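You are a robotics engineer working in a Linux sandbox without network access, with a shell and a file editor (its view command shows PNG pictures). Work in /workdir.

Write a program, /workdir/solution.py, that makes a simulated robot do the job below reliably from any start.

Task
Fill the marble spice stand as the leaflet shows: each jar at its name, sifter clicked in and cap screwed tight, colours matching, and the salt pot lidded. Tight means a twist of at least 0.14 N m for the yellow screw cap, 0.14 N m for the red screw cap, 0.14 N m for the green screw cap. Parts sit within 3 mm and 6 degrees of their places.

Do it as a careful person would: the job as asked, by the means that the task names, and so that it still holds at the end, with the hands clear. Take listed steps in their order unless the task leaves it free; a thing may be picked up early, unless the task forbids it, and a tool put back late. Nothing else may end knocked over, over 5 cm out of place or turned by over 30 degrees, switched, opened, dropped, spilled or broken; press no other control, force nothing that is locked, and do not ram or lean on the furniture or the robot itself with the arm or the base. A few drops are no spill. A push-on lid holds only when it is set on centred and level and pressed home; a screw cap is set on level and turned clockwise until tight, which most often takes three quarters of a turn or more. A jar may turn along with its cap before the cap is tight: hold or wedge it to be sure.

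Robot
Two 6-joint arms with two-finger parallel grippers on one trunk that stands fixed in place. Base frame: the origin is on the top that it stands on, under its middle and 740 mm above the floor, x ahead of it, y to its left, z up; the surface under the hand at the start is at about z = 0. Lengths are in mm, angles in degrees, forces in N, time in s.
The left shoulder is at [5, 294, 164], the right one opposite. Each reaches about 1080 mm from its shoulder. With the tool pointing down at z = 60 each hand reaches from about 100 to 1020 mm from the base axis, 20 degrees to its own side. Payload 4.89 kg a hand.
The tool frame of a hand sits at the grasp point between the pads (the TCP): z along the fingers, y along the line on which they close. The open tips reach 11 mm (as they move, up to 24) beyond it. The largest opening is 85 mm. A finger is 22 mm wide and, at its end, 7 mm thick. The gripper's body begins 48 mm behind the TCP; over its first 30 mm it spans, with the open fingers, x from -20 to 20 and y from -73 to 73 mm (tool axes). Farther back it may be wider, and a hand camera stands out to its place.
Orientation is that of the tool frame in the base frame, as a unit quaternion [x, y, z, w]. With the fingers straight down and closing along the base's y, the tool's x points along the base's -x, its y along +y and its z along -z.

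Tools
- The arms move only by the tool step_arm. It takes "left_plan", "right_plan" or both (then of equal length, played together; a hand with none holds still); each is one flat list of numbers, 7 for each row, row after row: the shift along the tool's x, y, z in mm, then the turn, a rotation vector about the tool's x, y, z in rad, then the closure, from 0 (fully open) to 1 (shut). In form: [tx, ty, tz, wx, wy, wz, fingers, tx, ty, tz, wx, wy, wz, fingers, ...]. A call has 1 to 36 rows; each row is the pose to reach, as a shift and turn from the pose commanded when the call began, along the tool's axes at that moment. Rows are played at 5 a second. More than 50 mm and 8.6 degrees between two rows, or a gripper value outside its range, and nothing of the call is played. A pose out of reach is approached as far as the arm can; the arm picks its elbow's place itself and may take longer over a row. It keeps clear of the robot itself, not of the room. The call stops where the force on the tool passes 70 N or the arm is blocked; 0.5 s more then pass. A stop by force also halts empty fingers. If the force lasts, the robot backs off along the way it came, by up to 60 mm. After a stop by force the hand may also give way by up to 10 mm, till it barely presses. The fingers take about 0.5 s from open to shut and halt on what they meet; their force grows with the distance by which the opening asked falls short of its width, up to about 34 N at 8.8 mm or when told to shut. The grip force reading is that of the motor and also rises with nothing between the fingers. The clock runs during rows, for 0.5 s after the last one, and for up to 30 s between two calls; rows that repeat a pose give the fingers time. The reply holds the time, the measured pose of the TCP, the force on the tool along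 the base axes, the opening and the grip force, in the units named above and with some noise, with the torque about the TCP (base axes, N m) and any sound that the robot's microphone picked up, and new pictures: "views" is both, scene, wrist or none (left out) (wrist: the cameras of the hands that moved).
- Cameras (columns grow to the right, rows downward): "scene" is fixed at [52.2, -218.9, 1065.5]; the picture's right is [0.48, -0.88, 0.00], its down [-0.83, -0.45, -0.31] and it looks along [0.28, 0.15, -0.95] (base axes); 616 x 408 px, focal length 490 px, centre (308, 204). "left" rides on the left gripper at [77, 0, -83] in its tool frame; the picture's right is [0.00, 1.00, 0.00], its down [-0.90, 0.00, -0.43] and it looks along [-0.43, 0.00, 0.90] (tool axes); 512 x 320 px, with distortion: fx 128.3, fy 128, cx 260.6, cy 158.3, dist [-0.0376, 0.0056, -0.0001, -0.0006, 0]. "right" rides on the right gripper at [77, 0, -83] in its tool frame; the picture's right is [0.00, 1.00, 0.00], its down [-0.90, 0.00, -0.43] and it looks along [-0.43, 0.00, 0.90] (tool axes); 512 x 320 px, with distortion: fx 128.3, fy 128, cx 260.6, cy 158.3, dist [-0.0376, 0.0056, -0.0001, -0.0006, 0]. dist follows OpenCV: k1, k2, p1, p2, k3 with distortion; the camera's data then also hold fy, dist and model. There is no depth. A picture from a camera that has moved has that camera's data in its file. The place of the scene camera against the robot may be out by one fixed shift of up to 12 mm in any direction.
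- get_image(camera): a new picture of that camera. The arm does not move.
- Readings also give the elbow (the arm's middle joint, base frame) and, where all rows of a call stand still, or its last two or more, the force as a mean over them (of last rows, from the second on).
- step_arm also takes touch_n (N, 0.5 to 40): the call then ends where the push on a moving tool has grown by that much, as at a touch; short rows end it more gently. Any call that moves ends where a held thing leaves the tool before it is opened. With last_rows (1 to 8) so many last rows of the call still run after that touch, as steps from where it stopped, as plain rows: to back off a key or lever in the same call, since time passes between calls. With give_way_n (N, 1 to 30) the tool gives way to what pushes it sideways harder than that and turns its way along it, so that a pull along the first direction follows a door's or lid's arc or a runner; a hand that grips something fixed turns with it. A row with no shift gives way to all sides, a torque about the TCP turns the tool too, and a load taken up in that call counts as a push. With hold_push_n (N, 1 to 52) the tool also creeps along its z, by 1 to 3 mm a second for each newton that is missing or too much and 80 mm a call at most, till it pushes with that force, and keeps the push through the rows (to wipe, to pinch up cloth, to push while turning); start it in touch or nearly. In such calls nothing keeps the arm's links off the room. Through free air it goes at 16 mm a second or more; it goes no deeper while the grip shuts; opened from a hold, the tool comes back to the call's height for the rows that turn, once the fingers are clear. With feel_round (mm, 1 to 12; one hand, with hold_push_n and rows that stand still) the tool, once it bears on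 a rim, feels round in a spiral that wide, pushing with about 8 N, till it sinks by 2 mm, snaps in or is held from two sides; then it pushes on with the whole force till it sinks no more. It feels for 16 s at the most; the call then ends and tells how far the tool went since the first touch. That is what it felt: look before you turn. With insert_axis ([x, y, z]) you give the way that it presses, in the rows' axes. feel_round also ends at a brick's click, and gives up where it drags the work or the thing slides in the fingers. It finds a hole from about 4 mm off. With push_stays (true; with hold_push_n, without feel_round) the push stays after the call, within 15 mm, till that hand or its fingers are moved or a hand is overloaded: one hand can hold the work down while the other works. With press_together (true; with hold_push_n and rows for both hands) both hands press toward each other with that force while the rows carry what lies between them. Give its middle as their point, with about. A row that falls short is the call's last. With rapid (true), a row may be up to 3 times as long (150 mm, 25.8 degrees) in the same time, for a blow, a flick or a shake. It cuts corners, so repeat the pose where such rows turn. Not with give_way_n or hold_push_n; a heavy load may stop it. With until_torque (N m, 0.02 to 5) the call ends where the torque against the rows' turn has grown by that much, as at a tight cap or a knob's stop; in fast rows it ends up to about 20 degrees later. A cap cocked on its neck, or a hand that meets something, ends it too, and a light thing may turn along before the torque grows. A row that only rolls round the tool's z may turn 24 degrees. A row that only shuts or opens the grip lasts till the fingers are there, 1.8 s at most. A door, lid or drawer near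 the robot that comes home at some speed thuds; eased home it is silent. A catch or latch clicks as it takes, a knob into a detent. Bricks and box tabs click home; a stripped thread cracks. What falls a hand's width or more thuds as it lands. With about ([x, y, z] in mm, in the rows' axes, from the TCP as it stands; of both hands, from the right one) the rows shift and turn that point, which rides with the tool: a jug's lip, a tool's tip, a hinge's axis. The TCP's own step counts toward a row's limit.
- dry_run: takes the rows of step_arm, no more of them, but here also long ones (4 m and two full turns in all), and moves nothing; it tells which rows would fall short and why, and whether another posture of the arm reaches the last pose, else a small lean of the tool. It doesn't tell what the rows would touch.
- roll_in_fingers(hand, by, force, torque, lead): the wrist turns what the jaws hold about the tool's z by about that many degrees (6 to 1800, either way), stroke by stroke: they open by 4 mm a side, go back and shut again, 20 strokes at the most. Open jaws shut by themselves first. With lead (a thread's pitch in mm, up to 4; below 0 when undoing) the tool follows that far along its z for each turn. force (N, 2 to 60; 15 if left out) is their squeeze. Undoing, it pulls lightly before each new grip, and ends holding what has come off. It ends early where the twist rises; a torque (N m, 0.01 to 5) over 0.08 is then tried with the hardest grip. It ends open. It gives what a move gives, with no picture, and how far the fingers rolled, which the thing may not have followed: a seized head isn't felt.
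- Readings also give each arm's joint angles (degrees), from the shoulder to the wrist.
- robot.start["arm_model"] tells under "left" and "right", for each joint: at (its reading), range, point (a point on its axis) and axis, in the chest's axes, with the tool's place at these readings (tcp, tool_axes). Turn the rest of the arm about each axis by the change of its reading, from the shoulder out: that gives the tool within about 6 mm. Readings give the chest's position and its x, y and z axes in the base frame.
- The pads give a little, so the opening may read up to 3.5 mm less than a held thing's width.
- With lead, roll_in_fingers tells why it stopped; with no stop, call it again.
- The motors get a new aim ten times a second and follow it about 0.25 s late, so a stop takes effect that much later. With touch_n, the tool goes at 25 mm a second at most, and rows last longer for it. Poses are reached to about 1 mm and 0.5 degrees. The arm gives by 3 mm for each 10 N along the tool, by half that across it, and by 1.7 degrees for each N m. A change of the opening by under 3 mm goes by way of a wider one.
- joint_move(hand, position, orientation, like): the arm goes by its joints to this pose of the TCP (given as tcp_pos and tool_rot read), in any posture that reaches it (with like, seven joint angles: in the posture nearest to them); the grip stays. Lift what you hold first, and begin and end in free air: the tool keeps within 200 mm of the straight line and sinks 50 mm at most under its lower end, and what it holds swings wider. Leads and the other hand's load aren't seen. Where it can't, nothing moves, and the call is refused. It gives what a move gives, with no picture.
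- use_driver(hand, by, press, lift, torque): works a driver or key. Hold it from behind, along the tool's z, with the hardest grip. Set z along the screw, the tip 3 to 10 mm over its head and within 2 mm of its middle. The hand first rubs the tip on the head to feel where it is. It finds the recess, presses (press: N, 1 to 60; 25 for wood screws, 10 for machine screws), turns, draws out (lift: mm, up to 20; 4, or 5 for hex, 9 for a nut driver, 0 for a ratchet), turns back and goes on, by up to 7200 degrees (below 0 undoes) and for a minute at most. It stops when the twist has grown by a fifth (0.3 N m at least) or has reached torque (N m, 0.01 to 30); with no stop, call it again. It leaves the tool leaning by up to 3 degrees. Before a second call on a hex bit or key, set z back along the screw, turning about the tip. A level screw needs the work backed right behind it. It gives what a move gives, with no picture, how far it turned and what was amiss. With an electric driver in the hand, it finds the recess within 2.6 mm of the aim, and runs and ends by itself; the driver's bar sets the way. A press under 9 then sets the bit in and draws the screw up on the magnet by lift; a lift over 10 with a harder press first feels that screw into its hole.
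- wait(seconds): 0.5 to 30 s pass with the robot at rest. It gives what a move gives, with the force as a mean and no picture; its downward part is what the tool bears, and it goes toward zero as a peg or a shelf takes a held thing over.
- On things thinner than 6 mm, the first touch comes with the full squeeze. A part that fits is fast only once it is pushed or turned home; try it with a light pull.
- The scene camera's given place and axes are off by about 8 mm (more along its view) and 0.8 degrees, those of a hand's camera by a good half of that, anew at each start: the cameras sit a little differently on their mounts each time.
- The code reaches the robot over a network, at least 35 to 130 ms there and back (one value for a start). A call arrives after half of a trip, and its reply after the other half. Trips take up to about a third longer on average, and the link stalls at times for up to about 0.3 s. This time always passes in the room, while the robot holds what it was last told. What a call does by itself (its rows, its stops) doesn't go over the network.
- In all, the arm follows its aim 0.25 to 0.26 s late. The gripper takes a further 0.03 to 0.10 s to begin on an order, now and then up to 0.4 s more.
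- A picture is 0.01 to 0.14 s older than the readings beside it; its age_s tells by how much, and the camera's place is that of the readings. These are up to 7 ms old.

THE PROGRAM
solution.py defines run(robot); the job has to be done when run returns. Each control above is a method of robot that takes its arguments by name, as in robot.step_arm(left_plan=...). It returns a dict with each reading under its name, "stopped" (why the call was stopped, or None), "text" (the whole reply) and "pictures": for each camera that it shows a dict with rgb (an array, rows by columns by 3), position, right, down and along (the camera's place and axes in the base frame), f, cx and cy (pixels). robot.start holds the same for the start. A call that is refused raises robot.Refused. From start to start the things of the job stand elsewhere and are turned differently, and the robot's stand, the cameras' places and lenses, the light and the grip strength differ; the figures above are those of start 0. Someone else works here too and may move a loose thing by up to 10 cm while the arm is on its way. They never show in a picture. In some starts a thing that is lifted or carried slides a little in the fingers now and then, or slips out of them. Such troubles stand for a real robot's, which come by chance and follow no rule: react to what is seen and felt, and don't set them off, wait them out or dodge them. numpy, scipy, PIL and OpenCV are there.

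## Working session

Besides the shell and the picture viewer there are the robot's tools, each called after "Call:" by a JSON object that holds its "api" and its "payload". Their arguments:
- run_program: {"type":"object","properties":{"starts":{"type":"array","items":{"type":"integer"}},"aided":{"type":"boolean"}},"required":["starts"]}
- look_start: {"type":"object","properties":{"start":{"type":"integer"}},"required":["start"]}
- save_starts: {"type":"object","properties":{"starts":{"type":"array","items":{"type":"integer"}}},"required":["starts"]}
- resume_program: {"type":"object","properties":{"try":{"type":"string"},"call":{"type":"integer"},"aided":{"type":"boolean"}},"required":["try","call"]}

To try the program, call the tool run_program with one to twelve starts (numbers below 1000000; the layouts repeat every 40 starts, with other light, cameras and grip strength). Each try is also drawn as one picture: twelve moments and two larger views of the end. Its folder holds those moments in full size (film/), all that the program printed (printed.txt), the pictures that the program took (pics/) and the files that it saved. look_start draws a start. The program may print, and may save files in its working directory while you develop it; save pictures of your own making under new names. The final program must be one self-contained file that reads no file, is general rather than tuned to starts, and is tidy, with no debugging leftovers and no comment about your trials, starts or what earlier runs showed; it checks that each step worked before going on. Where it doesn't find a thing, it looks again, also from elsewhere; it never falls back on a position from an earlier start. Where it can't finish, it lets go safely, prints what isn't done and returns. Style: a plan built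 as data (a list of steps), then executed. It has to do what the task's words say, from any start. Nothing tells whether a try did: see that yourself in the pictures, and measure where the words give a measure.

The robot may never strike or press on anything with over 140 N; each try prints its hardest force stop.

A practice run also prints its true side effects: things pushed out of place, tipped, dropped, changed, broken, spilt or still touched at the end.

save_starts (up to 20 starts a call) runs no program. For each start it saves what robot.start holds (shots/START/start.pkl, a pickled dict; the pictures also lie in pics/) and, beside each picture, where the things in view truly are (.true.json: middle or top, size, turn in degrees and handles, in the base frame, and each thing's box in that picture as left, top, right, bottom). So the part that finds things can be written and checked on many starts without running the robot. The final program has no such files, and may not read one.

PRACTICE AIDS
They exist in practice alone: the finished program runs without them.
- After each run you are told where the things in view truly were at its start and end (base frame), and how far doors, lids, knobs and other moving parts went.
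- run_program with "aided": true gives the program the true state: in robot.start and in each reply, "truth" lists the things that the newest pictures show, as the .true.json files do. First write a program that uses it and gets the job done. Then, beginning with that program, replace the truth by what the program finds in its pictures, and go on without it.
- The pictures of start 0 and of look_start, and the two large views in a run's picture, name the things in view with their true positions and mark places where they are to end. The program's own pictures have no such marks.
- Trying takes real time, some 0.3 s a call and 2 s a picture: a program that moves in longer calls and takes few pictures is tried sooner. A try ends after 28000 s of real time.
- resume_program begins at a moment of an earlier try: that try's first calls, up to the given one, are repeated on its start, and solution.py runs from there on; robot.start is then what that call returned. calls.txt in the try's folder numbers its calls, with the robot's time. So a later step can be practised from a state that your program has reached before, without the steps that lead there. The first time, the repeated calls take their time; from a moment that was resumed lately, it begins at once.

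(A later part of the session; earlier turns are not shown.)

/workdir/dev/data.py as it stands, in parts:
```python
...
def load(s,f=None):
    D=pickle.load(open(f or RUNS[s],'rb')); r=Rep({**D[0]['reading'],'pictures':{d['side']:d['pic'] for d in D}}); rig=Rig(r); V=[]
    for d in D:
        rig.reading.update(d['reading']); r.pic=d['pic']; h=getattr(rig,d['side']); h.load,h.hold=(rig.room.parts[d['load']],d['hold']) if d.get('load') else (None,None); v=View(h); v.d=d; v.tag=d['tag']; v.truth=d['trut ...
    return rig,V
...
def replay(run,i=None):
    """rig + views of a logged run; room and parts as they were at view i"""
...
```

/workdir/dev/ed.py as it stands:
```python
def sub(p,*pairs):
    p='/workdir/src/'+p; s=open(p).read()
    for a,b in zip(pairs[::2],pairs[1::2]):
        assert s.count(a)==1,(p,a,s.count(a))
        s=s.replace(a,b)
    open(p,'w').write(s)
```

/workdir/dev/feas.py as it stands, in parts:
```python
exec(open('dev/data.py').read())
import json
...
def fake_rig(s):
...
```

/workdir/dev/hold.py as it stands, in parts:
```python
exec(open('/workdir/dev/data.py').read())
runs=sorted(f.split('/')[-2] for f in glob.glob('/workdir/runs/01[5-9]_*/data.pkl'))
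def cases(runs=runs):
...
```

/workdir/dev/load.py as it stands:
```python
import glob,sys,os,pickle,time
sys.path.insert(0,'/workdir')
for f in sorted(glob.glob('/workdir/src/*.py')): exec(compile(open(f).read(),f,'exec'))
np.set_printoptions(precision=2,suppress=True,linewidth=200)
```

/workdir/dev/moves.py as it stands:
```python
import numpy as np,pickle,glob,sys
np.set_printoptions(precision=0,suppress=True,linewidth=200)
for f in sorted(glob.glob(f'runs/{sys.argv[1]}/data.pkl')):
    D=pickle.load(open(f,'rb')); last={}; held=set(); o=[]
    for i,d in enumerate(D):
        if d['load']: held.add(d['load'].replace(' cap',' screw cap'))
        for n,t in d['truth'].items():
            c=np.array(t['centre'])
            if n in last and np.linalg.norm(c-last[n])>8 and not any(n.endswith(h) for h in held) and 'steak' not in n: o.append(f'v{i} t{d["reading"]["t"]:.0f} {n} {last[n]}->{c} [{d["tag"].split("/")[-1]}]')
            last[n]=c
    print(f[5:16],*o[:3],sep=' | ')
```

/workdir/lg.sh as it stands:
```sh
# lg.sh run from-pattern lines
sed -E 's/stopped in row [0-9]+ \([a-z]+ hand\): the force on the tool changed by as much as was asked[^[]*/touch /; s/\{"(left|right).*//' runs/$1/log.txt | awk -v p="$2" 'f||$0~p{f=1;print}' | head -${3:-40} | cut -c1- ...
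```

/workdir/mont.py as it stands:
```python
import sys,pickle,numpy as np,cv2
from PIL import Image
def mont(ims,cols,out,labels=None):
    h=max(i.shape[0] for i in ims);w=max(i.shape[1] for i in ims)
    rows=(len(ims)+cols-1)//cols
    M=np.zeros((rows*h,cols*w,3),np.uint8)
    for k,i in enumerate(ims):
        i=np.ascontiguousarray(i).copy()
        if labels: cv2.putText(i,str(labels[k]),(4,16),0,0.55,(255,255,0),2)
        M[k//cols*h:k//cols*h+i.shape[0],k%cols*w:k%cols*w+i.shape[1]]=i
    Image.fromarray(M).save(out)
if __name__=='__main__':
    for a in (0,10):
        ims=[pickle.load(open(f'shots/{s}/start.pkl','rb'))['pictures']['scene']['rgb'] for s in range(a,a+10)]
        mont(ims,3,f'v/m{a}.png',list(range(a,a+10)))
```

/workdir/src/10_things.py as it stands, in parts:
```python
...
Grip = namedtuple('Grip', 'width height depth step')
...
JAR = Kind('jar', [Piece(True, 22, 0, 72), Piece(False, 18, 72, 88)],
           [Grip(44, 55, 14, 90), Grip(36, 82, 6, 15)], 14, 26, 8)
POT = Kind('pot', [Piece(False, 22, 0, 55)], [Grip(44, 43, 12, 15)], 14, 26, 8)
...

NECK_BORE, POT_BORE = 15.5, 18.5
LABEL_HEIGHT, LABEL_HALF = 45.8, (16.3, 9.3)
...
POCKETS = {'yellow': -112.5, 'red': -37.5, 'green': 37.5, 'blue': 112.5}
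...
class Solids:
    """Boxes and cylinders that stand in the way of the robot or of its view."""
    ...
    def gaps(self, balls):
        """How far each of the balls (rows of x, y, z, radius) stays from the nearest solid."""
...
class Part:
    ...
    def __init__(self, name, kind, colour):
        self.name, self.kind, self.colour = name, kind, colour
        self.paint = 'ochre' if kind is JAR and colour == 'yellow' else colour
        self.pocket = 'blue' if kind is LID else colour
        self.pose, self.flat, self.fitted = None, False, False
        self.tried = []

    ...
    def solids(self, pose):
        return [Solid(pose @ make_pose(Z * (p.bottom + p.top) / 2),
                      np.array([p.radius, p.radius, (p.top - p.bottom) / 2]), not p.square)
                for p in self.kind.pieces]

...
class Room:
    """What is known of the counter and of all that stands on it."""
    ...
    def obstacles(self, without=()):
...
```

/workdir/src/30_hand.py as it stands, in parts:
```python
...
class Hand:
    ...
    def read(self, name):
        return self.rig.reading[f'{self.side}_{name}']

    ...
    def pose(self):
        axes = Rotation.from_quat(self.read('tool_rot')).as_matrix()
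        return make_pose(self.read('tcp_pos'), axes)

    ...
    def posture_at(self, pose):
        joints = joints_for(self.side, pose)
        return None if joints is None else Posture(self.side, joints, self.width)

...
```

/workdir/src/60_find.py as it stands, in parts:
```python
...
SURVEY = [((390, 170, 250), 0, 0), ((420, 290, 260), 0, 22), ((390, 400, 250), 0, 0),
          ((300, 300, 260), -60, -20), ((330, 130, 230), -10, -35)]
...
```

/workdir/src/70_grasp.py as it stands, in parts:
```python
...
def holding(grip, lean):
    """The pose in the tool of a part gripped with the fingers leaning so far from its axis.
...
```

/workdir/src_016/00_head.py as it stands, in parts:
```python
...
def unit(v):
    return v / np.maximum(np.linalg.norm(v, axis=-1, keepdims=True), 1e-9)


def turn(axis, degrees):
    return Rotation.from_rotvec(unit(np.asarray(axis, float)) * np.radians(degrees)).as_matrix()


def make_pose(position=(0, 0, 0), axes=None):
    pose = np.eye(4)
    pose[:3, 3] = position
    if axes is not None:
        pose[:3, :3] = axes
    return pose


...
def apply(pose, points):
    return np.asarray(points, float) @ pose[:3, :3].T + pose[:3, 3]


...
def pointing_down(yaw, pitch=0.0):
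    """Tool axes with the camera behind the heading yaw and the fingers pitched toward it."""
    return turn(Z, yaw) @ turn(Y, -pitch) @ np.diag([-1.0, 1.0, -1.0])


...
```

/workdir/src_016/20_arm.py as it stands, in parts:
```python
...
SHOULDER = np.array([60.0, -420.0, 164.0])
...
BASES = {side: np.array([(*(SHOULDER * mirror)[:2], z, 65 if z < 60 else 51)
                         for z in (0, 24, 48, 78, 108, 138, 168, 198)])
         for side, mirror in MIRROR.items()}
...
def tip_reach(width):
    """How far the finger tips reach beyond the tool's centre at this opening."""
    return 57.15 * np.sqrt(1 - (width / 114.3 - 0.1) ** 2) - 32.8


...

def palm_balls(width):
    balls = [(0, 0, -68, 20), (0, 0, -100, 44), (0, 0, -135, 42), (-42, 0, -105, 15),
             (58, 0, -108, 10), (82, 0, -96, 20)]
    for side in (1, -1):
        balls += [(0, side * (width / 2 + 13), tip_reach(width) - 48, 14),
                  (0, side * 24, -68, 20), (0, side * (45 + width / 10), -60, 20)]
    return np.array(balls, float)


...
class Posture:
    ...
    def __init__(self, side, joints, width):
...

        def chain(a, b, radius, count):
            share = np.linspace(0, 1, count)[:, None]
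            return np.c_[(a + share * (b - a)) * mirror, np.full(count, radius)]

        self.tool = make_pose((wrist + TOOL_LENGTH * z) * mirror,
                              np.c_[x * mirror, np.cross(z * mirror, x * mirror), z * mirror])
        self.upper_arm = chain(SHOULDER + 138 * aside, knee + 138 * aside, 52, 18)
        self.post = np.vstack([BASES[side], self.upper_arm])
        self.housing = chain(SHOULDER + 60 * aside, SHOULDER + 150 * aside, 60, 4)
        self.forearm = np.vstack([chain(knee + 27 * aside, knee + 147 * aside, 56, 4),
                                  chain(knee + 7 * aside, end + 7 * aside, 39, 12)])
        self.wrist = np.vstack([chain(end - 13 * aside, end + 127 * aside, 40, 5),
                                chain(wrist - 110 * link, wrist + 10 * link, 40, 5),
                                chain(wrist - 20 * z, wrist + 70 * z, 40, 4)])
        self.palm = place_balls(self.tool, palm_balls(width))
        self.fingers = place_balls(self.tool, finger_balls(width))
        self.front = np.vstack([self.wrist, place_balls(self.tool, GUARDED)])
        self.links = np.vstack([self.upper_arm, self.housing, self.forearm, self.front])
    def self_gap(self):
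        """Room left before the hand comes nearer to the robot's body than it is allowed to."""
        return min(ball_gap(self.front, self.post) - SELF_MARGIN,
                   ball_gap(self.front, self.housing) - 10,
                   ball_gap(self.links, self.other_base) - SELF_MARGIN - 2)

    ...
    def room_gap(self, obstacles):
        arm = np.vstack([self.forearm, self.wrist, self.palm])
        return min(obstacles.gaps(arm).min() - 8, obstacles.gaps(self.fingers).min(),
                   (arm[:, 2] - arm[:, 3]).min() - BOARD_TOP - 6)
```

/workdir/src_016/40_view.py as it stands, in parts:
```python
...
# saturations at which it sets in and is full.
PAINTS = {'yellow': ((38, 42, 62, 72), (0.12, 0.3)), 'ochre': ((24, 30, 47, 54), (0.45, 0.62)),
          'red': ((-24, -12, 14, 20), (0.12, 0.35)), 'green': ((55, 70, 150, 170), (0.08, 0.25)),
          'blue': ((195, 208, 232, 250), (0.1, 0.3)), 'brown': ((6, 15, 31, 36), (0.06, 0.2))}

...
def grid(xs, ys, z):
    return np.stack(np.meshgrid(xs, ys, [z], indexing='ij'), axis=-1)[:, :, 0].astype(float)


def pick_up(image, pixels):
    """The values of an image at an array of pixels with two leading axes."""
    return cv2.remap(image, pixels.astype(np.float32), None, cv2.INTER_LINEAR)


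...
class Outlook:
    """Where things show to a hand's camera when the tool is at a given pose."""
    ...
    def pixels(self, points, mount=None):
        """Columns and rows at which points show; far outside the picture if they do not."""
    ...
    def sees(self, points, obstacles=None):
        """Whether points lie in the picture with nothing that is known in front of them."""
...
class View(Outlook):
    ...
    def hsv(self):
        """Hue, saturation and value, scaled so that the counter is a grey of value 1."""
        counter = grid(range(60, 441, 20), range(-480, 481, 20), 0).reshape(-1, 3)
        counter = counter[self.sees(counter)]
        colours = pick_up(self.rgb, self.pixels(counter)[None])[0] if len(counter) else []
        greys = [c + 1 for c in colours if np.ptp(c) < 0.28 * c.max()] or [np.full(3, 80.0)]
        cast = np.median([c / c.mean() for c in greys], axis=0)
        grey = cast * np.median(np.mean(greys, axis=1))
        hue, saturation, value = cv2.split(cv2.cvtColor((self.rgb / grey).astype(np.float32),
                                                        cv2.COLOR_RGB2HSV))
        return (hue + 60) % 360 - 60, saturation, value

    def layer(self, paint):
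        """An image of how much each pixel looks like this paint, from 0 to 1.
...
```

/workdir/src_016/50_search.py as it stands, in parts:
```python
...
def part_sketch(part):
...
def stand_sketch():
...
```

View /workdir/v/a.png

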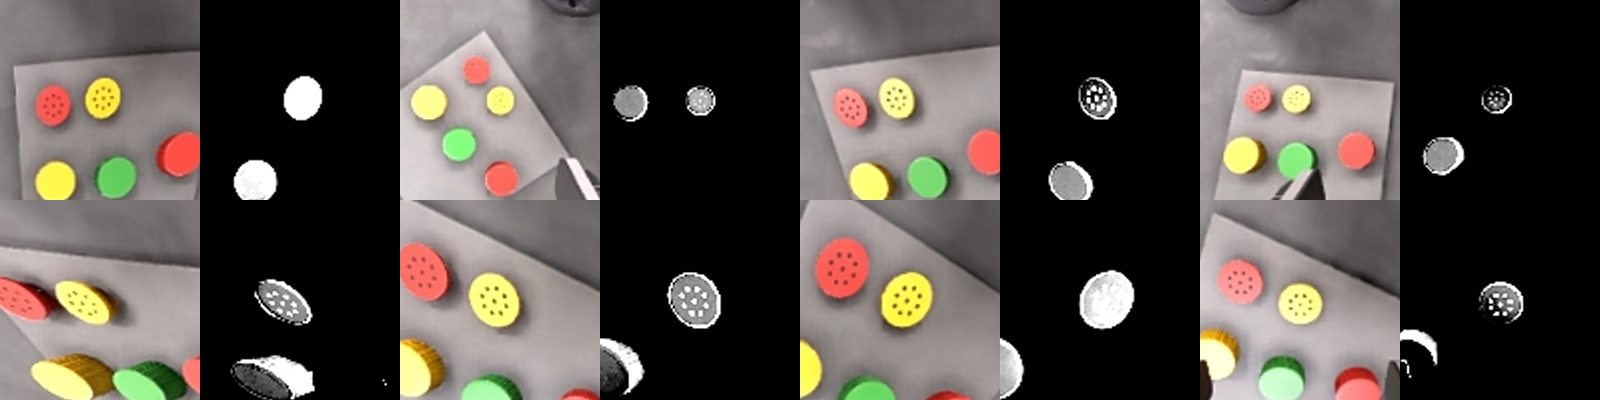

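```bash
cd /workdir && python3 - <<'EOF'
exec(open('dev/ed.py').read())
sub('40_view.py','''        hue, saturation, value = cv2.split(cv2.cvtColor((self.rgb / grey).astype(np.float32),
                                                        cv2.COLOR_RGB2HSV))
''','''        balanced = np.minimum(self.rgb / grey, 255 / grey.max())    # overexposed channels end alike
        hue, saturation, value = cv2.split(cv2.cvtColor(balanced.astype(np.float32),
                                                        cv2.COLOR_RGB2HSV))
''')
EOF
cat > dev/hues.py <<'EOF'
exec(open('dev/data.py').read())
import collections
S=collections.defaultdict(list)
for run in sorted(f.split('/')[-2] for f in glob.glob('/workdir/runs/01[5-9]_*/data.pkl')+glob.glob('/workdir/runs/02*/data.pkl')):
    if run in('016_start11','015_start1'): continue
    rig,V=replay(run,16); room=rig.room
    things=[]
    for p in room.parts.values():
        if p.pose is None: continue
        pa=part_sketch(p).patches[-1]; things.append((p.name,p.paint,apply(p.pose,pa.points),pa.normals@p.pose[:3,:3].T,room.obstacles([p])))
    for c,pa in zip(POCKETS,stand_sketch().patches[2:]): things.append((c+' strip',c,apply(room.stand,pa.points),pa.normals,room.obstacles(['stand'])))
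    for s,b in room.boards.items(): things.append((s+' board','yellow',apply(b,grid(range(-70,71,20),range(-70,71,20),8.5).reshape(-1,3)),Z,room.obstacles()))
    for v in V[:16]:
        for n,paint,P,N,ob in things:
            ok=v.sees(P,ob)&((unit(v.eye-P)*N).sum(1)>0.55)
            if ok.sum()<3 or np.linalg.norm(v.eye-P[0])>420: continue
            u=v.pixels(P[ok])[None]; h,s,val=[np.median(cv2.remap(a.astype(np.float32),u.astype(np.float32),None,cv2.INTER_NEAREST)) for a in v.hsv]
            S[n].append((h,s,val,pick_up(v.layer(paint),u).mean(),np.median(pick_up(v.rgb,u)[0].max(1)),run))
for n,a in S.items():
    A=np.array([x[:5] for x in a]); runs=np.array([x[5] for x in a]); worst=sorted((A[runs==r,3].mean(),r[4:]) for r in set(runs))[:2]
    print(f'{n:14} n{len(A):4} hue',np.percentile(A[:,0],[0.5,5,50,95,99.5]).round(),'sat',np.percentile(A[:,1],[0.5,5,50,99]),'val',np.percentile(A[:,2],[1,50,99]).round(1),'layer',np.percentile(A[:,3],[1,10,50]),'clip%',(A[:,4]>250).mean().round(2),[(round(float(x),2),str(y)) for x,y in worst])
EOF
time python3 dev/hues.py
```

```text
turmeric jar   n 192 hue [28. 30. 33. 36. 37.] sat [0.2  0.28 0.59 0.81] val [1.1 1.6 2.8] layer [0.   0.17 0.6 ] clip% 0.0 [(0.26, 'start38'), (0.38, 'start9')]
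paprika jar    n 112 hue [-0.  8. 11. 17. 22.] sat [0.22 0.28 0.42 0.72] val [0.9 1.6 2.7] layer [0.32 0.43 0.67] clip% 0.0 [(0.36, 'start21'), (0.5, 'start5')]
parsley jar    n 125 hue [37. 46. 64. 77. 81.] sat [0.07 0.09 0.23 0.52] val [0.4 0.9 1.8] layer [0.  0.  0.2] clip% 0.0 [(0.0, 'start13'), (0.02, 'start12')]
salt pot       n 217 hue [213. 214. 219. 223. 225.] sat [0.14 0.23 0.38 0.88] val [0.5 1.2 2.2] layer [0.08 0.62 0.85] clip% 0.0 [(0.63, 'start37'), (0.67, 'start35')]
yellow strip   n 255 hue [39. 42. 45. 50. 62.] sat [0.43 0.53 0.72 0.9 ] val [1.8 2.5 3.2] layer [0.13 0.99 1.  ] clip% 0.05 [(0.38, 'start16'), (0.97, 'start7')]
red strip      n 260 hue [0. 1. 2. 4. 5.] sat [0.42 0.52 0.65 0.77] val [1.4 2.  2.5] layer [0.99 1.   1.  ] clip% 0.0 [(0.99, 'start37'), (1.0, 'start21')]
green strip    n 259 hue [113. 115. 119. 122. 123.] sat [0.3  0.36 0.46 0.58] val [1.2 1.6 2. ] layer [0.96 1.   1.  ] clip% 0.0 [(0.97, 'start10'), (0.99, 'start37')]
left board     n 231 hue [36. 37. 38. 39. 40.] sat [0.33 0.36 0.4  0.46] val [1.1 1.7 2.6] layer [0.   0.   0.04] clip% 0.0 [(0.01, 'start35'), (0.01, 'start8')]
green sifter   n 200 hue [112. 118. 121. 124. 128.] sat [0.26 0.35 0.46 0.64] val [1.2 1.9 2.6] layer [0.96 1.   1.  ] clip% 0.0 [(0.98, 'start37'), (1.0, 'start7')]
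red cap        n 241 hue [-4. -0.  2.  3.  4.] sat [0.35 0.48 0.65 0.95] val [0.8 2.3 2.9] layer [0.85 0.97 1.  ] clip% 0.04 [(0.93, 'start37'), (0.98, 'start2')]
green cap      n 188 hue [108. 114. 121. 123. 128.] sat [0.37 0.41 0.49 0.95] val [0.3 1.8 2.8] layer [0.59 0.9  1.  ] clip% 0.01 [(0.91, 'start0'), (0.91, 'start37')]
salt pot lid   n 136 hue [21. 26. 28. 30. 31.] sat [0.22 0.3  0.46 0.85] val [0.8 1.7 2.3] layer [0.73 0.96 1.  ] clip% 0.0 [(0.87, 'start22'), (0.93, 'start8')]
blue strip     n 254 hue [213. 214. 217. 220. 221.] sat [0.34 0.39 0.53 0.69] val [1.1 1.6 2.1] layer [0.95 1.   1.  ] clip% 0.0 [(0.98, 'start37'), (0.99, 'start8')]
red sifter     n  70 hue [-0.  0.  2.  3.  4.] sat [0.38 0.46 0.61 0.84] val [1.2 2.2 2.6] layer [0.94 1.   1.  ] clip% 0.03 [(0.95, 'start37'), (0.98, 'start22')]
yellow cap     n 101 hue [45. 46. 52. 60. 60.] sat [0.38 0.41 0.68 0.79] val [1.8 2.5 3.1] layer [0.88 0.97 1.  ] clip% 0.4 [(0.96, 'start9'), (0.97, 'start8')]
right board    n 162 hue [ 37.  66. 203. 231. 259.] sat [0.01 0.01 0.02 0.06] val [1.1 1.3 1.7] layer [0. 0. 0.] clip% 0.0 [(0.0, 'start1'), (0.0, 'start1')]
yellow sifter  n 115 hue [42. 43. 50. 60. 60.] sat [0.42 0.46 0.66 0.9 ] val [1.8 2.5 3.1] layer [0.83 1.   1.  ] clip% 0.27 [(0.84, 'start1'), (0.96, 'start1')]
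real	0m46.326s
user	0m38.244s
sys	0m8.443s
```

```bash
cd /workdir && sh lg.sh 017_start21 "=== parsley" 42 175; echo; sh lg.sh 017_start37 "=== paprika" 9 175; python3 dev/moves.py '017_*'
```

```text
 185.8 #95  carry_out =========== parsley jar
 197.0 #101   inspect v32 True [154.  254.3  22.3] flat False err [-0.   0.3  0.3] tilt 90.2/90
 197.0 #101   take left grip 44 open 68 lean 135 tooltilt 45 yaw -4
 208.2 #105     track_part v33 parsley jar agreed 1.00 moved [ 0.9 -0.1  0.5] err [0.8 0.2 0.8] tilt 90.2/90
 216.8 #110     TROUBLE in take : the fingers have not closed on the parsley jar as they should l [150.2 254.6  29.7] F [ 0.6 -0.2 -0.6] w 49.1 r [ -5.2 -46.4 601.3] F [0.4 0.
 231.1 #118   inspect v36 True [153.9 254.4  22.4] flat False err [-0.1  0.4  0.4] tilt 90.1/90
 231.1 #118   take left grip 44 open 68 lean 135 tooltilt 45 yaw -4
 242.5 #122     track_part v37 parsley jar agreed 1.00 moved [ 0.   0.1 -0.4] err [-0.1  0.5 -0.1] tilt 90.1/90
 252.2 #128     TROUBLE in take : the fingers have not closed on the parsley jar as they should l [148.7 254.9  28.6] F [-0.7  0.4  4.7] w 50.1 r [ -5.3 -46.4 601.3] F [-0.1  
 266.3 #136   inspect v40 True [154.2 254.4  22. ] flat False err [0.2 0.4 0. ] tilt 89.9/90
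 266.3 #136   take left grip 44 open 68 lean 135 tooltilt 45 yaw -4
 276.7 #140     track_part v41 parsley jar agreed 0.00 moved [0. 0. 0.] err [32.2 44.4  0. ] tilt 89.9/90
 276.7 #140     TROUBLE in take : the parsley jar is not where it was l [207.3 250.7  86. ] F [-0.2  0.3 -0.7] w 68.3 r [ -5.3 -46.4 601.3] F [ 0.4 -0.1  1.2] w 85.0
 288.7 #147   inspect v44 False [122.3 210.7  22.6] flat False err [0.3 0.7 0.6] tilt 90.5/90
 301.9 #153   inspect v47 True [122.2 210.8  22.4] flat False err [0.2 0.8 0.4] tilt 90.4/90
 301.9 #153   take left grip 44 open 68 lean 105 tooltilt 15 yaw 162
 317.4 #158     track_part v48 parsley jar agreed 1.00 moved [-0.7  0.2 -0.2] err [-0.5  1.   0.2] tilt 90.4/90
 328.6 #166   take v48 done w 44.0
 330.8 #167   set_down 
 330.8 #168     check_hold v49 err [0.2 0.7 0.1] tilt 90.2/90 gripz 53.4
 347.3 #172     > l touch_n=3 | touch [268.  204.7  38. ] F [-0.5  0.3 -0.2] w 44.0 
 348.8 #173     release v49 [268.  204.7  38. ]
 358.7 #180   inspect v52 True [259.8 200.2  30.8] flat False err [-0.2  0.2  0.8] tilt 90.5/90
 358.7 #180   take left grip 44 open 68 lean 50 tooltilt 41 yaw -150
 371.7 #184     track_part v53 parsley jar agreed 0.74 moved [-1.6 -1.4 -0.9] err [-1.8 -1.2 -0.1] tilt 90.5/90
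 381.9 #191   take v53 done w 43.8
 384.2 #192   set_down 
 384.2 #193     check_hold v54 err [0.5 0.5 1.4] tilt 90.5/90 gripz 61.0
 396.6 #196     > l touch_n=3 | touch [263.2 155.   69.9] F [ 0.8 -0.5  1.2] w 43.8 
 398.0 #197     release v54 [263.2 155.   69.9]
 406.4 #204   inspect v57 True [259.2 162.3  52. ] flat True err [ 0.2  0.3 -0. ] tilt 0.0/0 dyaw -0.2
 406.4 #204   take left grip 44 open 68 lean 0 tooltilt 0 yaw -60
 413.1 #208     track_part v58 parsley jar agreed 0.97 moved [ 0.4 -0.3 -0. ] err [ 0.6  0.  -0. ] tilt 0.0/0 dyaw -0.2
 419.9 #212   take v58 done w 43.8
 422.1 #214   check_hold v59 err [-0.2 -0.3  0.1] tilt 0.0/0 dyaw -0.2 gripz 62.7
 425.6 #216   track_stand v60 True stand err [-0.5  0.6] -0.5
 425.6 #216   check_hold v60 err [-0.8 -0.6 -0.2] tilt 0.5/1 dyaw -0.5 gripz 62.7
 435.2 #220   > l touch_n=7 | touch [309.1 -58.5  76.5] F [-0.6 -0.4  1. ] w 43.8 
 436.7 #221   release v60 [308.4 -57.4  76.7]
 439.4 #224   track_stand v61 True stand err [-0.3  0.1] -0.4
 439.4 #224   track_part v61 parsley jar agreed 0.97 moved [-0.  1.  0.] err [-0.  -0.1  0. ] tilt 0.0/0 dyaw -0.5
 439.4 #224 carry_out =========== yellow sifter

 132.8 #68  carry_out =========== paprika jar
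 140.6 #74    inspect v25 True [507.5 332.1  22.3] flat False err [0.5 0.1 0.3] tilt 89.6/90
 140.6 #74    take left grip 44 open 68 lean 70 tooltilt 20 yaw 166
 155.6 #79      track_part v26 paprika jar agreed 0.06 moved [ 0.8  2.2 -0.9] err [-35.7  72.3  -0.6] tilt 89.6/90
 155.6 #79      TROUBLE in take : the paprika jar is not where it was l [539.2 324.3  83.6] F [-0.5  0.6  0.2] w 67.7 r [ 304.8 -128.6  300.3] F [ 0.6 -0.2  0.7] w 85.0
 169.0 #87    inspect v29 False [544.6 262.1  22.3] flat False err [0.6 0.1 0.3] tilt 89.6/90
 177.1 #93    inspect v32 True [545.  262.2  21.8] flat False err [ 1.   0.2 -0.2] tilt 89.8/90
 177.1 #93    draw_out paprika jar
 177.1 #93      TROUBLE in draw_out : the paprika jar is out of reach l [541.5 263.6 139.1] F [0.1 0.  0.5] w 68.1 r [ 304.6 -128.5  300.3] F [-0.1 -0.2  0. ] w 85.0
017_start1/ | v85 t669 green screw cap [ 334. -290.   18.]->[ 323. -204.   18.] [take]
017_start11 | v51 t347 red sifter [ 156. -310.   12.]->[ 121. -260.    5.] [take]
017_start13
017_start15 | v30 t174 square parsley jar [162. 353.  52.]->[171. 363.  52.] [inspect] | v88 t660 red screw cap [ 323. -206.   18.]->[ 385. -277.   18.] [take]
017_start16
017_start21 | v41 t277 square parsley jar [154. 254.  22.]->[122. 210.  22.] [take]
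017_start22 | v111 t567 red sifter [ 261. -361.   13.]->[ 278. -309.   13.] [take]
017_start26 | v2 t11 square parsley jar [133. 303.  44.]->[156. 323.  44.] [get_bearings] | v28 t173 square parsley jar [157. 319.  44.]->[164. 326.  44.] [inspect] | v33 t218 square parsley jar [164. 326.  44.]->[169. 334.  44.] [inspect]
017_start3/
017_start35
017_start37 | v26 t156 square paprika jar [507. 332.  22.]->[544. 262.  22.] [take]
017_start38
```

```bash
cd /workdir && cat > /tmp/t.py <<'EOF'
import numpy as np,pickle,sys
np.set_printoptions(precision=0,suppress=True,linewidth=200)
for run,rng in (('017_start26',range(0,40)),('017_start15',range(0,32))):
    D=pickle.load(open(f'runs/{run}/data.pkl','rb')); print(run)
    for i in rng:
        d=D[i]; t=d['truth'].get('square parsley jar')
        if d['side']=='left': print(i,d['tag'].split('/')[-1][:8],np.array(d['reading']['left_joint angles'])[[0,1,3]],np.array(d['reading']['left_tcp_pos']),t and (t['centre'],t['yaw'],t['tilt']), t and round(np.degrees(np.arctan2(t['centre'][1]-420,t['centre'][0]-60))))
EOF
python3 /tmp/t.py; python3 -c "
import pickle;s=pickle.load(open('/workdir/shots/26/start.pkl','rb'));print(s['left_joint angles'],s['left_tcp_pos'])"
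```

```text
017_start26
0 get_bear [ 18. -12. 115.] [389. 169. 250.] ([133.0, 303.0, 44.0], 131.0, 0) -58
1 get_bear [ -0. -29. 132.] [419. 288. 264.] ([133.0, 303.0, 44.0], 131.0, 0) -58
2 get_bear [-21. -26. 124.] [387. 401. 249.] ([156.0, 323.0, 44.0], 145.0, 1) -45
3 get_bear [ 11. -24. 120.] [302. 302. 260.] ([157.0, 319.0, 44.0], 141.0, 0) -46
4 get_bear [ 23.   5. 100.] [330. 129. 232.] ([157.0, 319.0, 44.0], 141.0, 0) -46
10 get_bear [ 43.  11. 111.] [343. -28. 130.] ([157.0, 319.0, 44.0], 141.0, 0) -46
11 get_bear [ 43.   1. 109.] [315.  -3. 212.] ([157.0, 319.0, 44.0], 141.0, 0) -46
12 get_bear [ 46.  11. 111.] [326. -41. 131.] ([157.0, 319.0, 44.0], 141.0, 0) -46
16 inspect [  9.  -6. 129.] [417. 224. 132.] ([157.0, 319.0, 44.0], 141.0, 0) -46
17 inspect [ 38.  -6. 128.] [280.  76. 134.] ([157.0, 319.0, 44.0], 141.0, 0) -46
18 inspect [ 18. -22. 140.] [292. 205. 134.] ([157.0, 319.0, 44.0], 141.0, 0) -46
19 take [ 18. -22. 140.] [294. 203. 133.] ([157.0, 319.0, 44.0], 141.0, 0) -46
20 set_on [ 18. -25. 134.] [295. 202. 181.] ([157.0, 319.0, 44.0], 141.0, 0) -46
21 look_at_ [39. 21. 88.] [459. -76. 193.] ([157.0, 319.0, 44.0], 141.0, 0) -46
22 look_at_ [39. 23. 91.] [464. -77. 152.] ([157.0, 319.0, 44.0], 141.0, 0) -46
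23 inspect [-21.  10. 111.] [585. 480. 141.] ([157.0, 319.0, 44.0], 141.0, 0) -46
24 inspect [  1.  10. 110.] [568. 275. 143.] ([157.0, 319.0, 44.0], 141.0, 0) -46
25 inspect [-13.  -2. 124.] [497. 384. 139.] ([157.0, 319.0, 44.0], 141.0, 0) -46
26 take [-11.  14. 113.] [527. 386.  82.] ([157.0, 319.0, 44.0], 141.0, 0) -46
27 set_down [-11.   9. 107.] [528. 385. 154.] ([157.0, 319.0, 44.0], 141.0, 0) -46
28 inspect [-23.   1. 121.] [519. 470. 139.] ([164.0, 326.0, 44.0], 145.0, 0) -42
29 inspect [ -4.   4. 117.] [535. 316. 141.] ([164.0, 326.0, 44.0], 145.0, 0) -42
30 inspect [-20.  -8. 130.] [456. 419. 140.] ([164.0, 326.0, 44.0], 145.0, 0) -42
31 take [  6.  19. 112.] [486. 371.  76.] ([164.0, 326.0, 44.0], 145.0, 0) -42
32 set_down [  5.  13. 107.] [488. 372. 151.] ([164.0, 326.0, 44.0], 145.0, 0) -42
33 inspect [-28.  -4. 126.] [476. 494. 138.] ([169.0, 334.0, 44.0], 150.0, 1) -38
34 inspect [ -8.  -0. 122.] [506. 345. 142.] ([169.0, 334.0, 44.0], 150.0, 0) -38
35 inspect [-26. -16. 135.] [414. 443. 142.] ([169.0, 334.0, 44.0], 150.0, 0) -38
36 take [-25. -13. 136.] [419. 441. 125.] ([169.0, 334.0, 44.0], 150.0, 0) -38
37 set_on [-25. -18. 129.] [421. 440. 187.] ([169.0, 334.0, 44.0], 150.0, 0) -38
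38 look_at_ [36. 13. 98.] [435. -18. 195.] ([169.0, 334.0, 44.0], 150.0, 0) -38
39 look_at_ [ 36.  16. 101.] [435. -26. 151.] ([169.0, 334.0, 44.0], 150.0, 0) -38
017_start15
0 get_bear [ 18. -13. 115.] [388. 173. 251.] ([162.0, 353.0, 52.0], 165.0, 0) -33
1 get_bear [ -1. -29. 132.] [419. 288. 258.] ([162.0, 353.0, 52.0], 165.0, 0) -33
2 get_bear [-20. -26. 124.] [388. 398. 248.] ([162.0, 353.0, 52.0], 165.0, 0) -33
3 get_bear [ 11. -24. 120.] [301. 301. 261.] ([162.0, 353.0, 52.0], 165.0, 0) -33
4 get_bear [ 23.   5. 100.] [331. 130. 230.] ([162.0, 353.0, 52.0], 165.0, 0) -33
10 get_bear [ 45.   2. 121.] [276.  13. 133.] ([162.0, 353.0, 52.0], 165.0, 0) -33
11 get_bear [ 46.  -9. 119.] [247.  39. 211.] ([162.0, 353.0, 52.0], 165.0, 0) -33
12 get_bear [ 48.   2. 121.] [256.   2. 133.] ([162.0, 353.0, 52.0], 165.0, 0) -33
16 inspect [ 37. -14. 134.] [248. 114. 139.] ([162.0, 353.0, 52.0], 165.0, 0) -33
17 inspect [ 59. -19. 139.] [100.  91. 131.] ([162.0, 353.0, 52.0], 165.0, 0) -33
18 inspect [ 45. -33. 145.] [129. 162. 133.] ([162.0, 353.0, 52.0], 165.0, 0) -33
19 take [ 45. -32. 146.] [131. 160. 125.] ([162.0, 353.0, 52.0], 165.0, 0) -33
20 set_on [ 44. -36. 138.] [132. 163. 183.] ([162.0, 353.0, 52.0], 165.0, 0) -33
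21 look_at_ [ 62.  -6. 118.] [140. -14. 196.] ([162.0, 353.0, 52.0], 165.0, 0) -33
22 look_at_ [ 61.  -3. 123.] [146. -12. 150.] ([162.0, 353.0, 52.0], 165.0, 0) -33
23 inspect [-11.  -6. 127.] [471. 360. 146.] ([162.0, 353.0, 52.0], 165.0, 0) -33
24 inspect [ 17.  -6. 128.] [394. 175. 138.] ([162.0, 353.0, 52.0], 165.0, 0) -33
25 inspect [ -2. -21. 138.] [361. 298. 142.] ([162.0, 353.0, 52.0], 165.0, 0) -33
26 take [ -2. -20. 139.] [363. 297. 133.] ([162.0, 353.0, 52.0], 165.0, 0) -33
27 set_on [ -2. -25. 133.] [361. 299. 186.] ([162.0, 353.0, 52.0], 165.0, 0) -33
28 look_at_ [ 46.   0. 113.] [287.  -2. 193.] ([162.0, 353.0, 52.0], 165.0, 0) -33
29 look_at_ [ 45.   3. 117.] [288.  -0. 151.] ([162.0, 353.0, 52.0], 165.0, 0) -33
30 inspect [-31. -46. 148.] [283. 398. 138.] ([171.0, 363.0, 52.0], 171.0, 0) -27
31 inspect [ 24. -46. 147.] [172. 225. 142.] ([171.0, 363.0, 52.0], 171.0, 0) -27
[23.4, 14.8, 0.0, 71.8, 86.6, 90.0, 23.4] [558.1, 59.0, 355.8]
```

View /workdir/runs/017_start26/film.png

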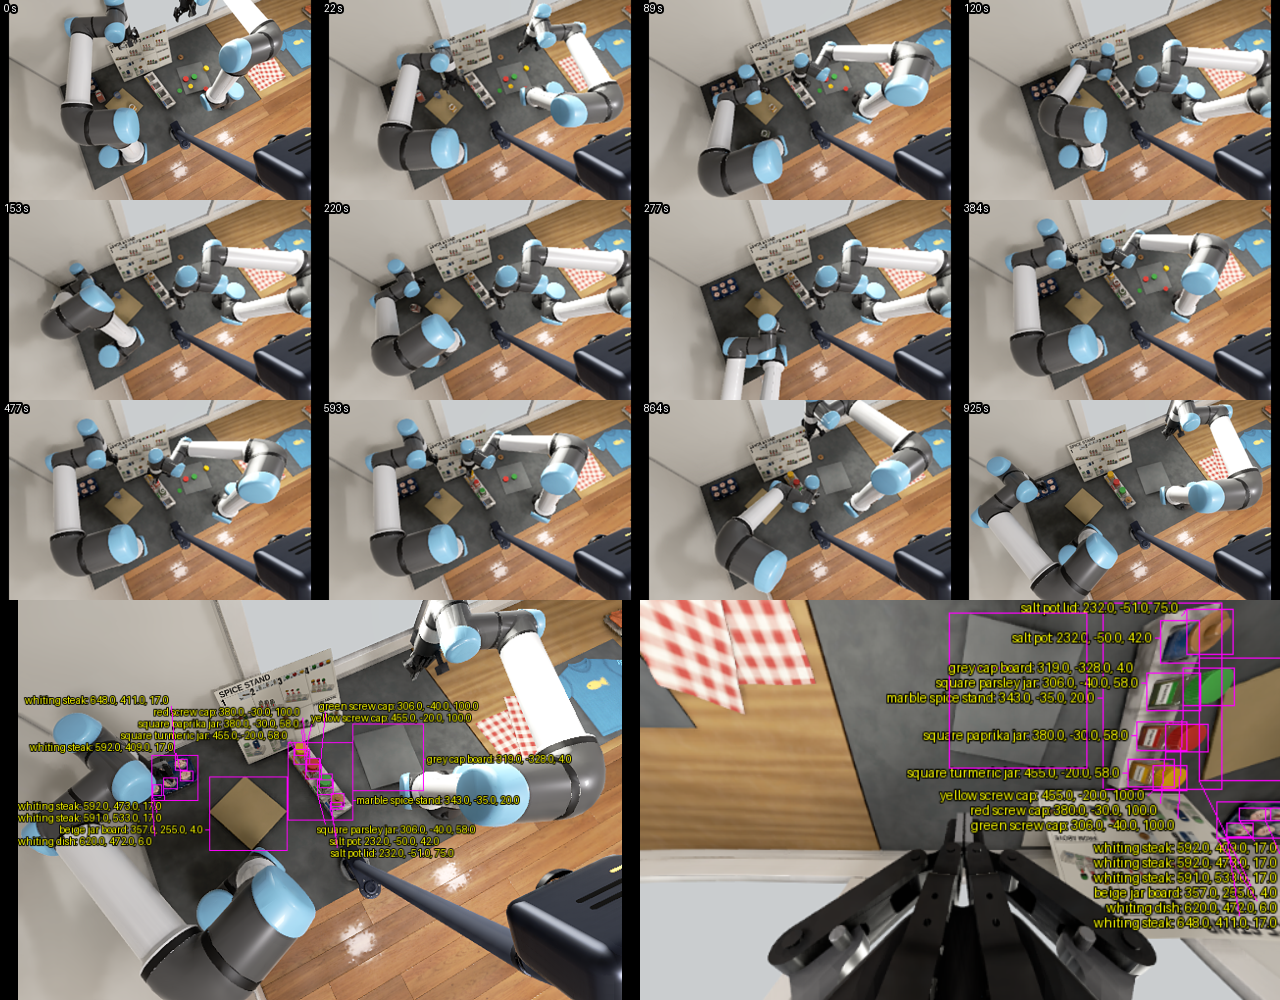

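```bash
cd /workdir && python3 - <<'EOF'
exec(open('dev/ed.py').read())
sub('10_things.py',"""        self.paint = 'ochre' if kind is JAR and colour == 'yellow' else colour
""","""        self.paint = SPICE_PAINTS[colour] if kind is JAR else colour
""","""NECK_BORE, POT_BORE""","""SPICE_PAINTS = {'yellow': 'ochre', 'red': 'red', 'green': 'olive'}
NECK_BORE, POT_BORE""",
"Grip(36, 82, 6, 15)], 14, 26, 8)","Grip(36, 82, 6, 15), Grip(44, 30, 14, 90)], 14, 26, 8)")
sub('40_view.py',"""PAINTS = {'yellow': ((38, 42, 62, 72), (0.12, 0.3)), 'ochre': ((24, 30, 47, 54), (0.45, 0.62)),
          'red': ((-24, -12, 14, 20), (0.12, 0.35)), 'green': ((55, 70, 150, 170), (0.08, 0.25)),
          'blue': ((195, 208, 232, 250), (0.1, 0.3)), 'brown': ((6, 15, 31, 36), (0.06, 0.2))}""",
"""PAINTS = {'yellow': ((38, 42, 64, 74), (0.12, 0.3)), 'ochre': ((22, 28, 42, 50), (0.45, 0.62)),
          'red': ((-24, -12, 14, 20), (0.12, 0.35)), 'green': ((75, 95, 150, 170), (0.08, 0.25)),
          'blue': ((195, 208, 232, 250), (0.1, 0.3)), 'brown': ((6, 15, 31, 36), (0.06, 0.2)),
          'olive': ((43, 53, 95, 115), (0.08, 0.2))}""")
sub('20_arm.py',"""        self.post = np.vstack([BASES[side], self.upper_arm])
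""","""        self.post = np.vstack([BASES[side], self.upper_arm])
        self.hull = chain(SHOULDER + 138 * aside, knee + 138 * aside, 82, 8)
""","arm = np.vstack([self.forearm, self.wrist, self.palm])","arm = np.vstack([self.hull, self.forearm, self.wrist, self.palm])",
"""def palm_balls(width):""","""def knuckle_balls(width):
    \"\"\"The inner links, which come nearer together than the fingers do.\"\"\"
    return np.array([(x, side * (width / 2 + out), tip_reach(width) - back, 6)
                     for side in (1, -1) for x in (-14, 0, 14) for back, out in ((58, 6), (70, 2))])


def palm_balls(width):""")
EOF
cat > /tmp/t.py <<'EOF'
exec(open('dev/feas.py').read().split("if __name__")[0])
p=Room().parts['paprika jar']; q=Room().parts['salt pot']
for part in (p,q):
  for g in part.kind.grips:
    print(g,[(l,round(Solids(part.solids(holding(g,l))).gaps(knuckle_balls(g.width)).min(),1)) for l in (0,30,50,70,90,105,120,135,150) if holding(g,l) is not None])
rig=fake_rig(26); h=rig.left
P=np.array([np.array([60,420,70])+r*turn(Z,b)@X for r in (110,150,200) for b in range(-100,21,15)])
for st in SURVEY+[((260,170,250),-50,-30),((300,200,250),-60,-30),((330,220,250),-70,-30),((280,150,250),-80,-20),((360,200,250),-40,-30),((400,100,250),0,15),((420,150,260),0,22)]:
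    pose=make_pose(st[0],pointing_down(*st[1:])); po=h.posture_at(pose)
    print(st,po and po.joints[0].round(),po and po.self_gap().round(),po and ''.join('#' if s else '.' for s in Outlook(h,pose,po).sees(P)))
EOF
python3 /tmp/t.py
```

```text
Grip(width=44, height=55, depth=14, step=90) [(0, np.float64(8.9)), (30, np.float64(11.7)), (50, np.float64(12.5)), (70, np.float64(13.3)), (90, np.float64(16.8)), (105, np.float64(11.9)), (120, np.float64(4.9)), (135, np.float64(0.0)), (150, np.float64(-3.5))]
Grip(width=36, height=82, depth=6, step=15) [(0, np.float64(40.4)), (30, np.float64(35.8)), (50, np.float64(34.3)), (70, np.float64(29.6)), (90, np.float64(24.1)), (105, np.float64(19.7)), (120, np.float64(12.9)), (135, np.float64(2.5)), (150, np.float64(-4.6))]
Grip(width=44, height=30, depth=14, step=90) [(0, np.float64(0.0)), (30, np.float64(0.0)), (50, np.float64(1.0)), (70, np.float64(9.7)), (90, np.float64(16.8)), (105, np.float64(11.9)), (120, np.float64(5.7)), (135, np.float64(6.0)), (150, np.float64(4.9))]
Grip(width=44, height=43, depth=12, step=15) [(0, np.float64(28.5)), (30, np.float64(26.3)), (50, np.float64(25.0)), (70, np.float64(23.7)), (90, np.float64(25.9)), (105, np.float64(21.5)), (120, np.float64(16.4)), (135, np.float64(9.1)), (150, np.float64(3.8))]
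((390, 170, 250), 0, 0) 18.0 213.0 ..............####....#####
((420, 290, 260), 0, 22) -1.0 149.0 ...........................
((390, 400, 250), 0, 0) -20.0 178.0 ..............####....#####
((300, 300, 260), -60, -20) 11.0 143.0 .##########################
((330, 130, 230), -10, -35) 23.0 227.0 ###########################
((260, 170, 250), -50, -30) 33.0 192.0 ###########################
((300, 200, 250), -60, -30) 30.0 197.0 ###########################
((330, 220, 250), -70, -30) 28.0 209.0 ###########################
((280, 150, 250), -80, -20) 38.0 215.0 ###########################
((360, 200, 250), -40, -30) 21.0 234.0 ###########################
((400, 100, 250), 0, 15) 31.0 206.0 ........................#..
((420, 150, 260), 0, 22) 24.0 186.0 ...........................
```

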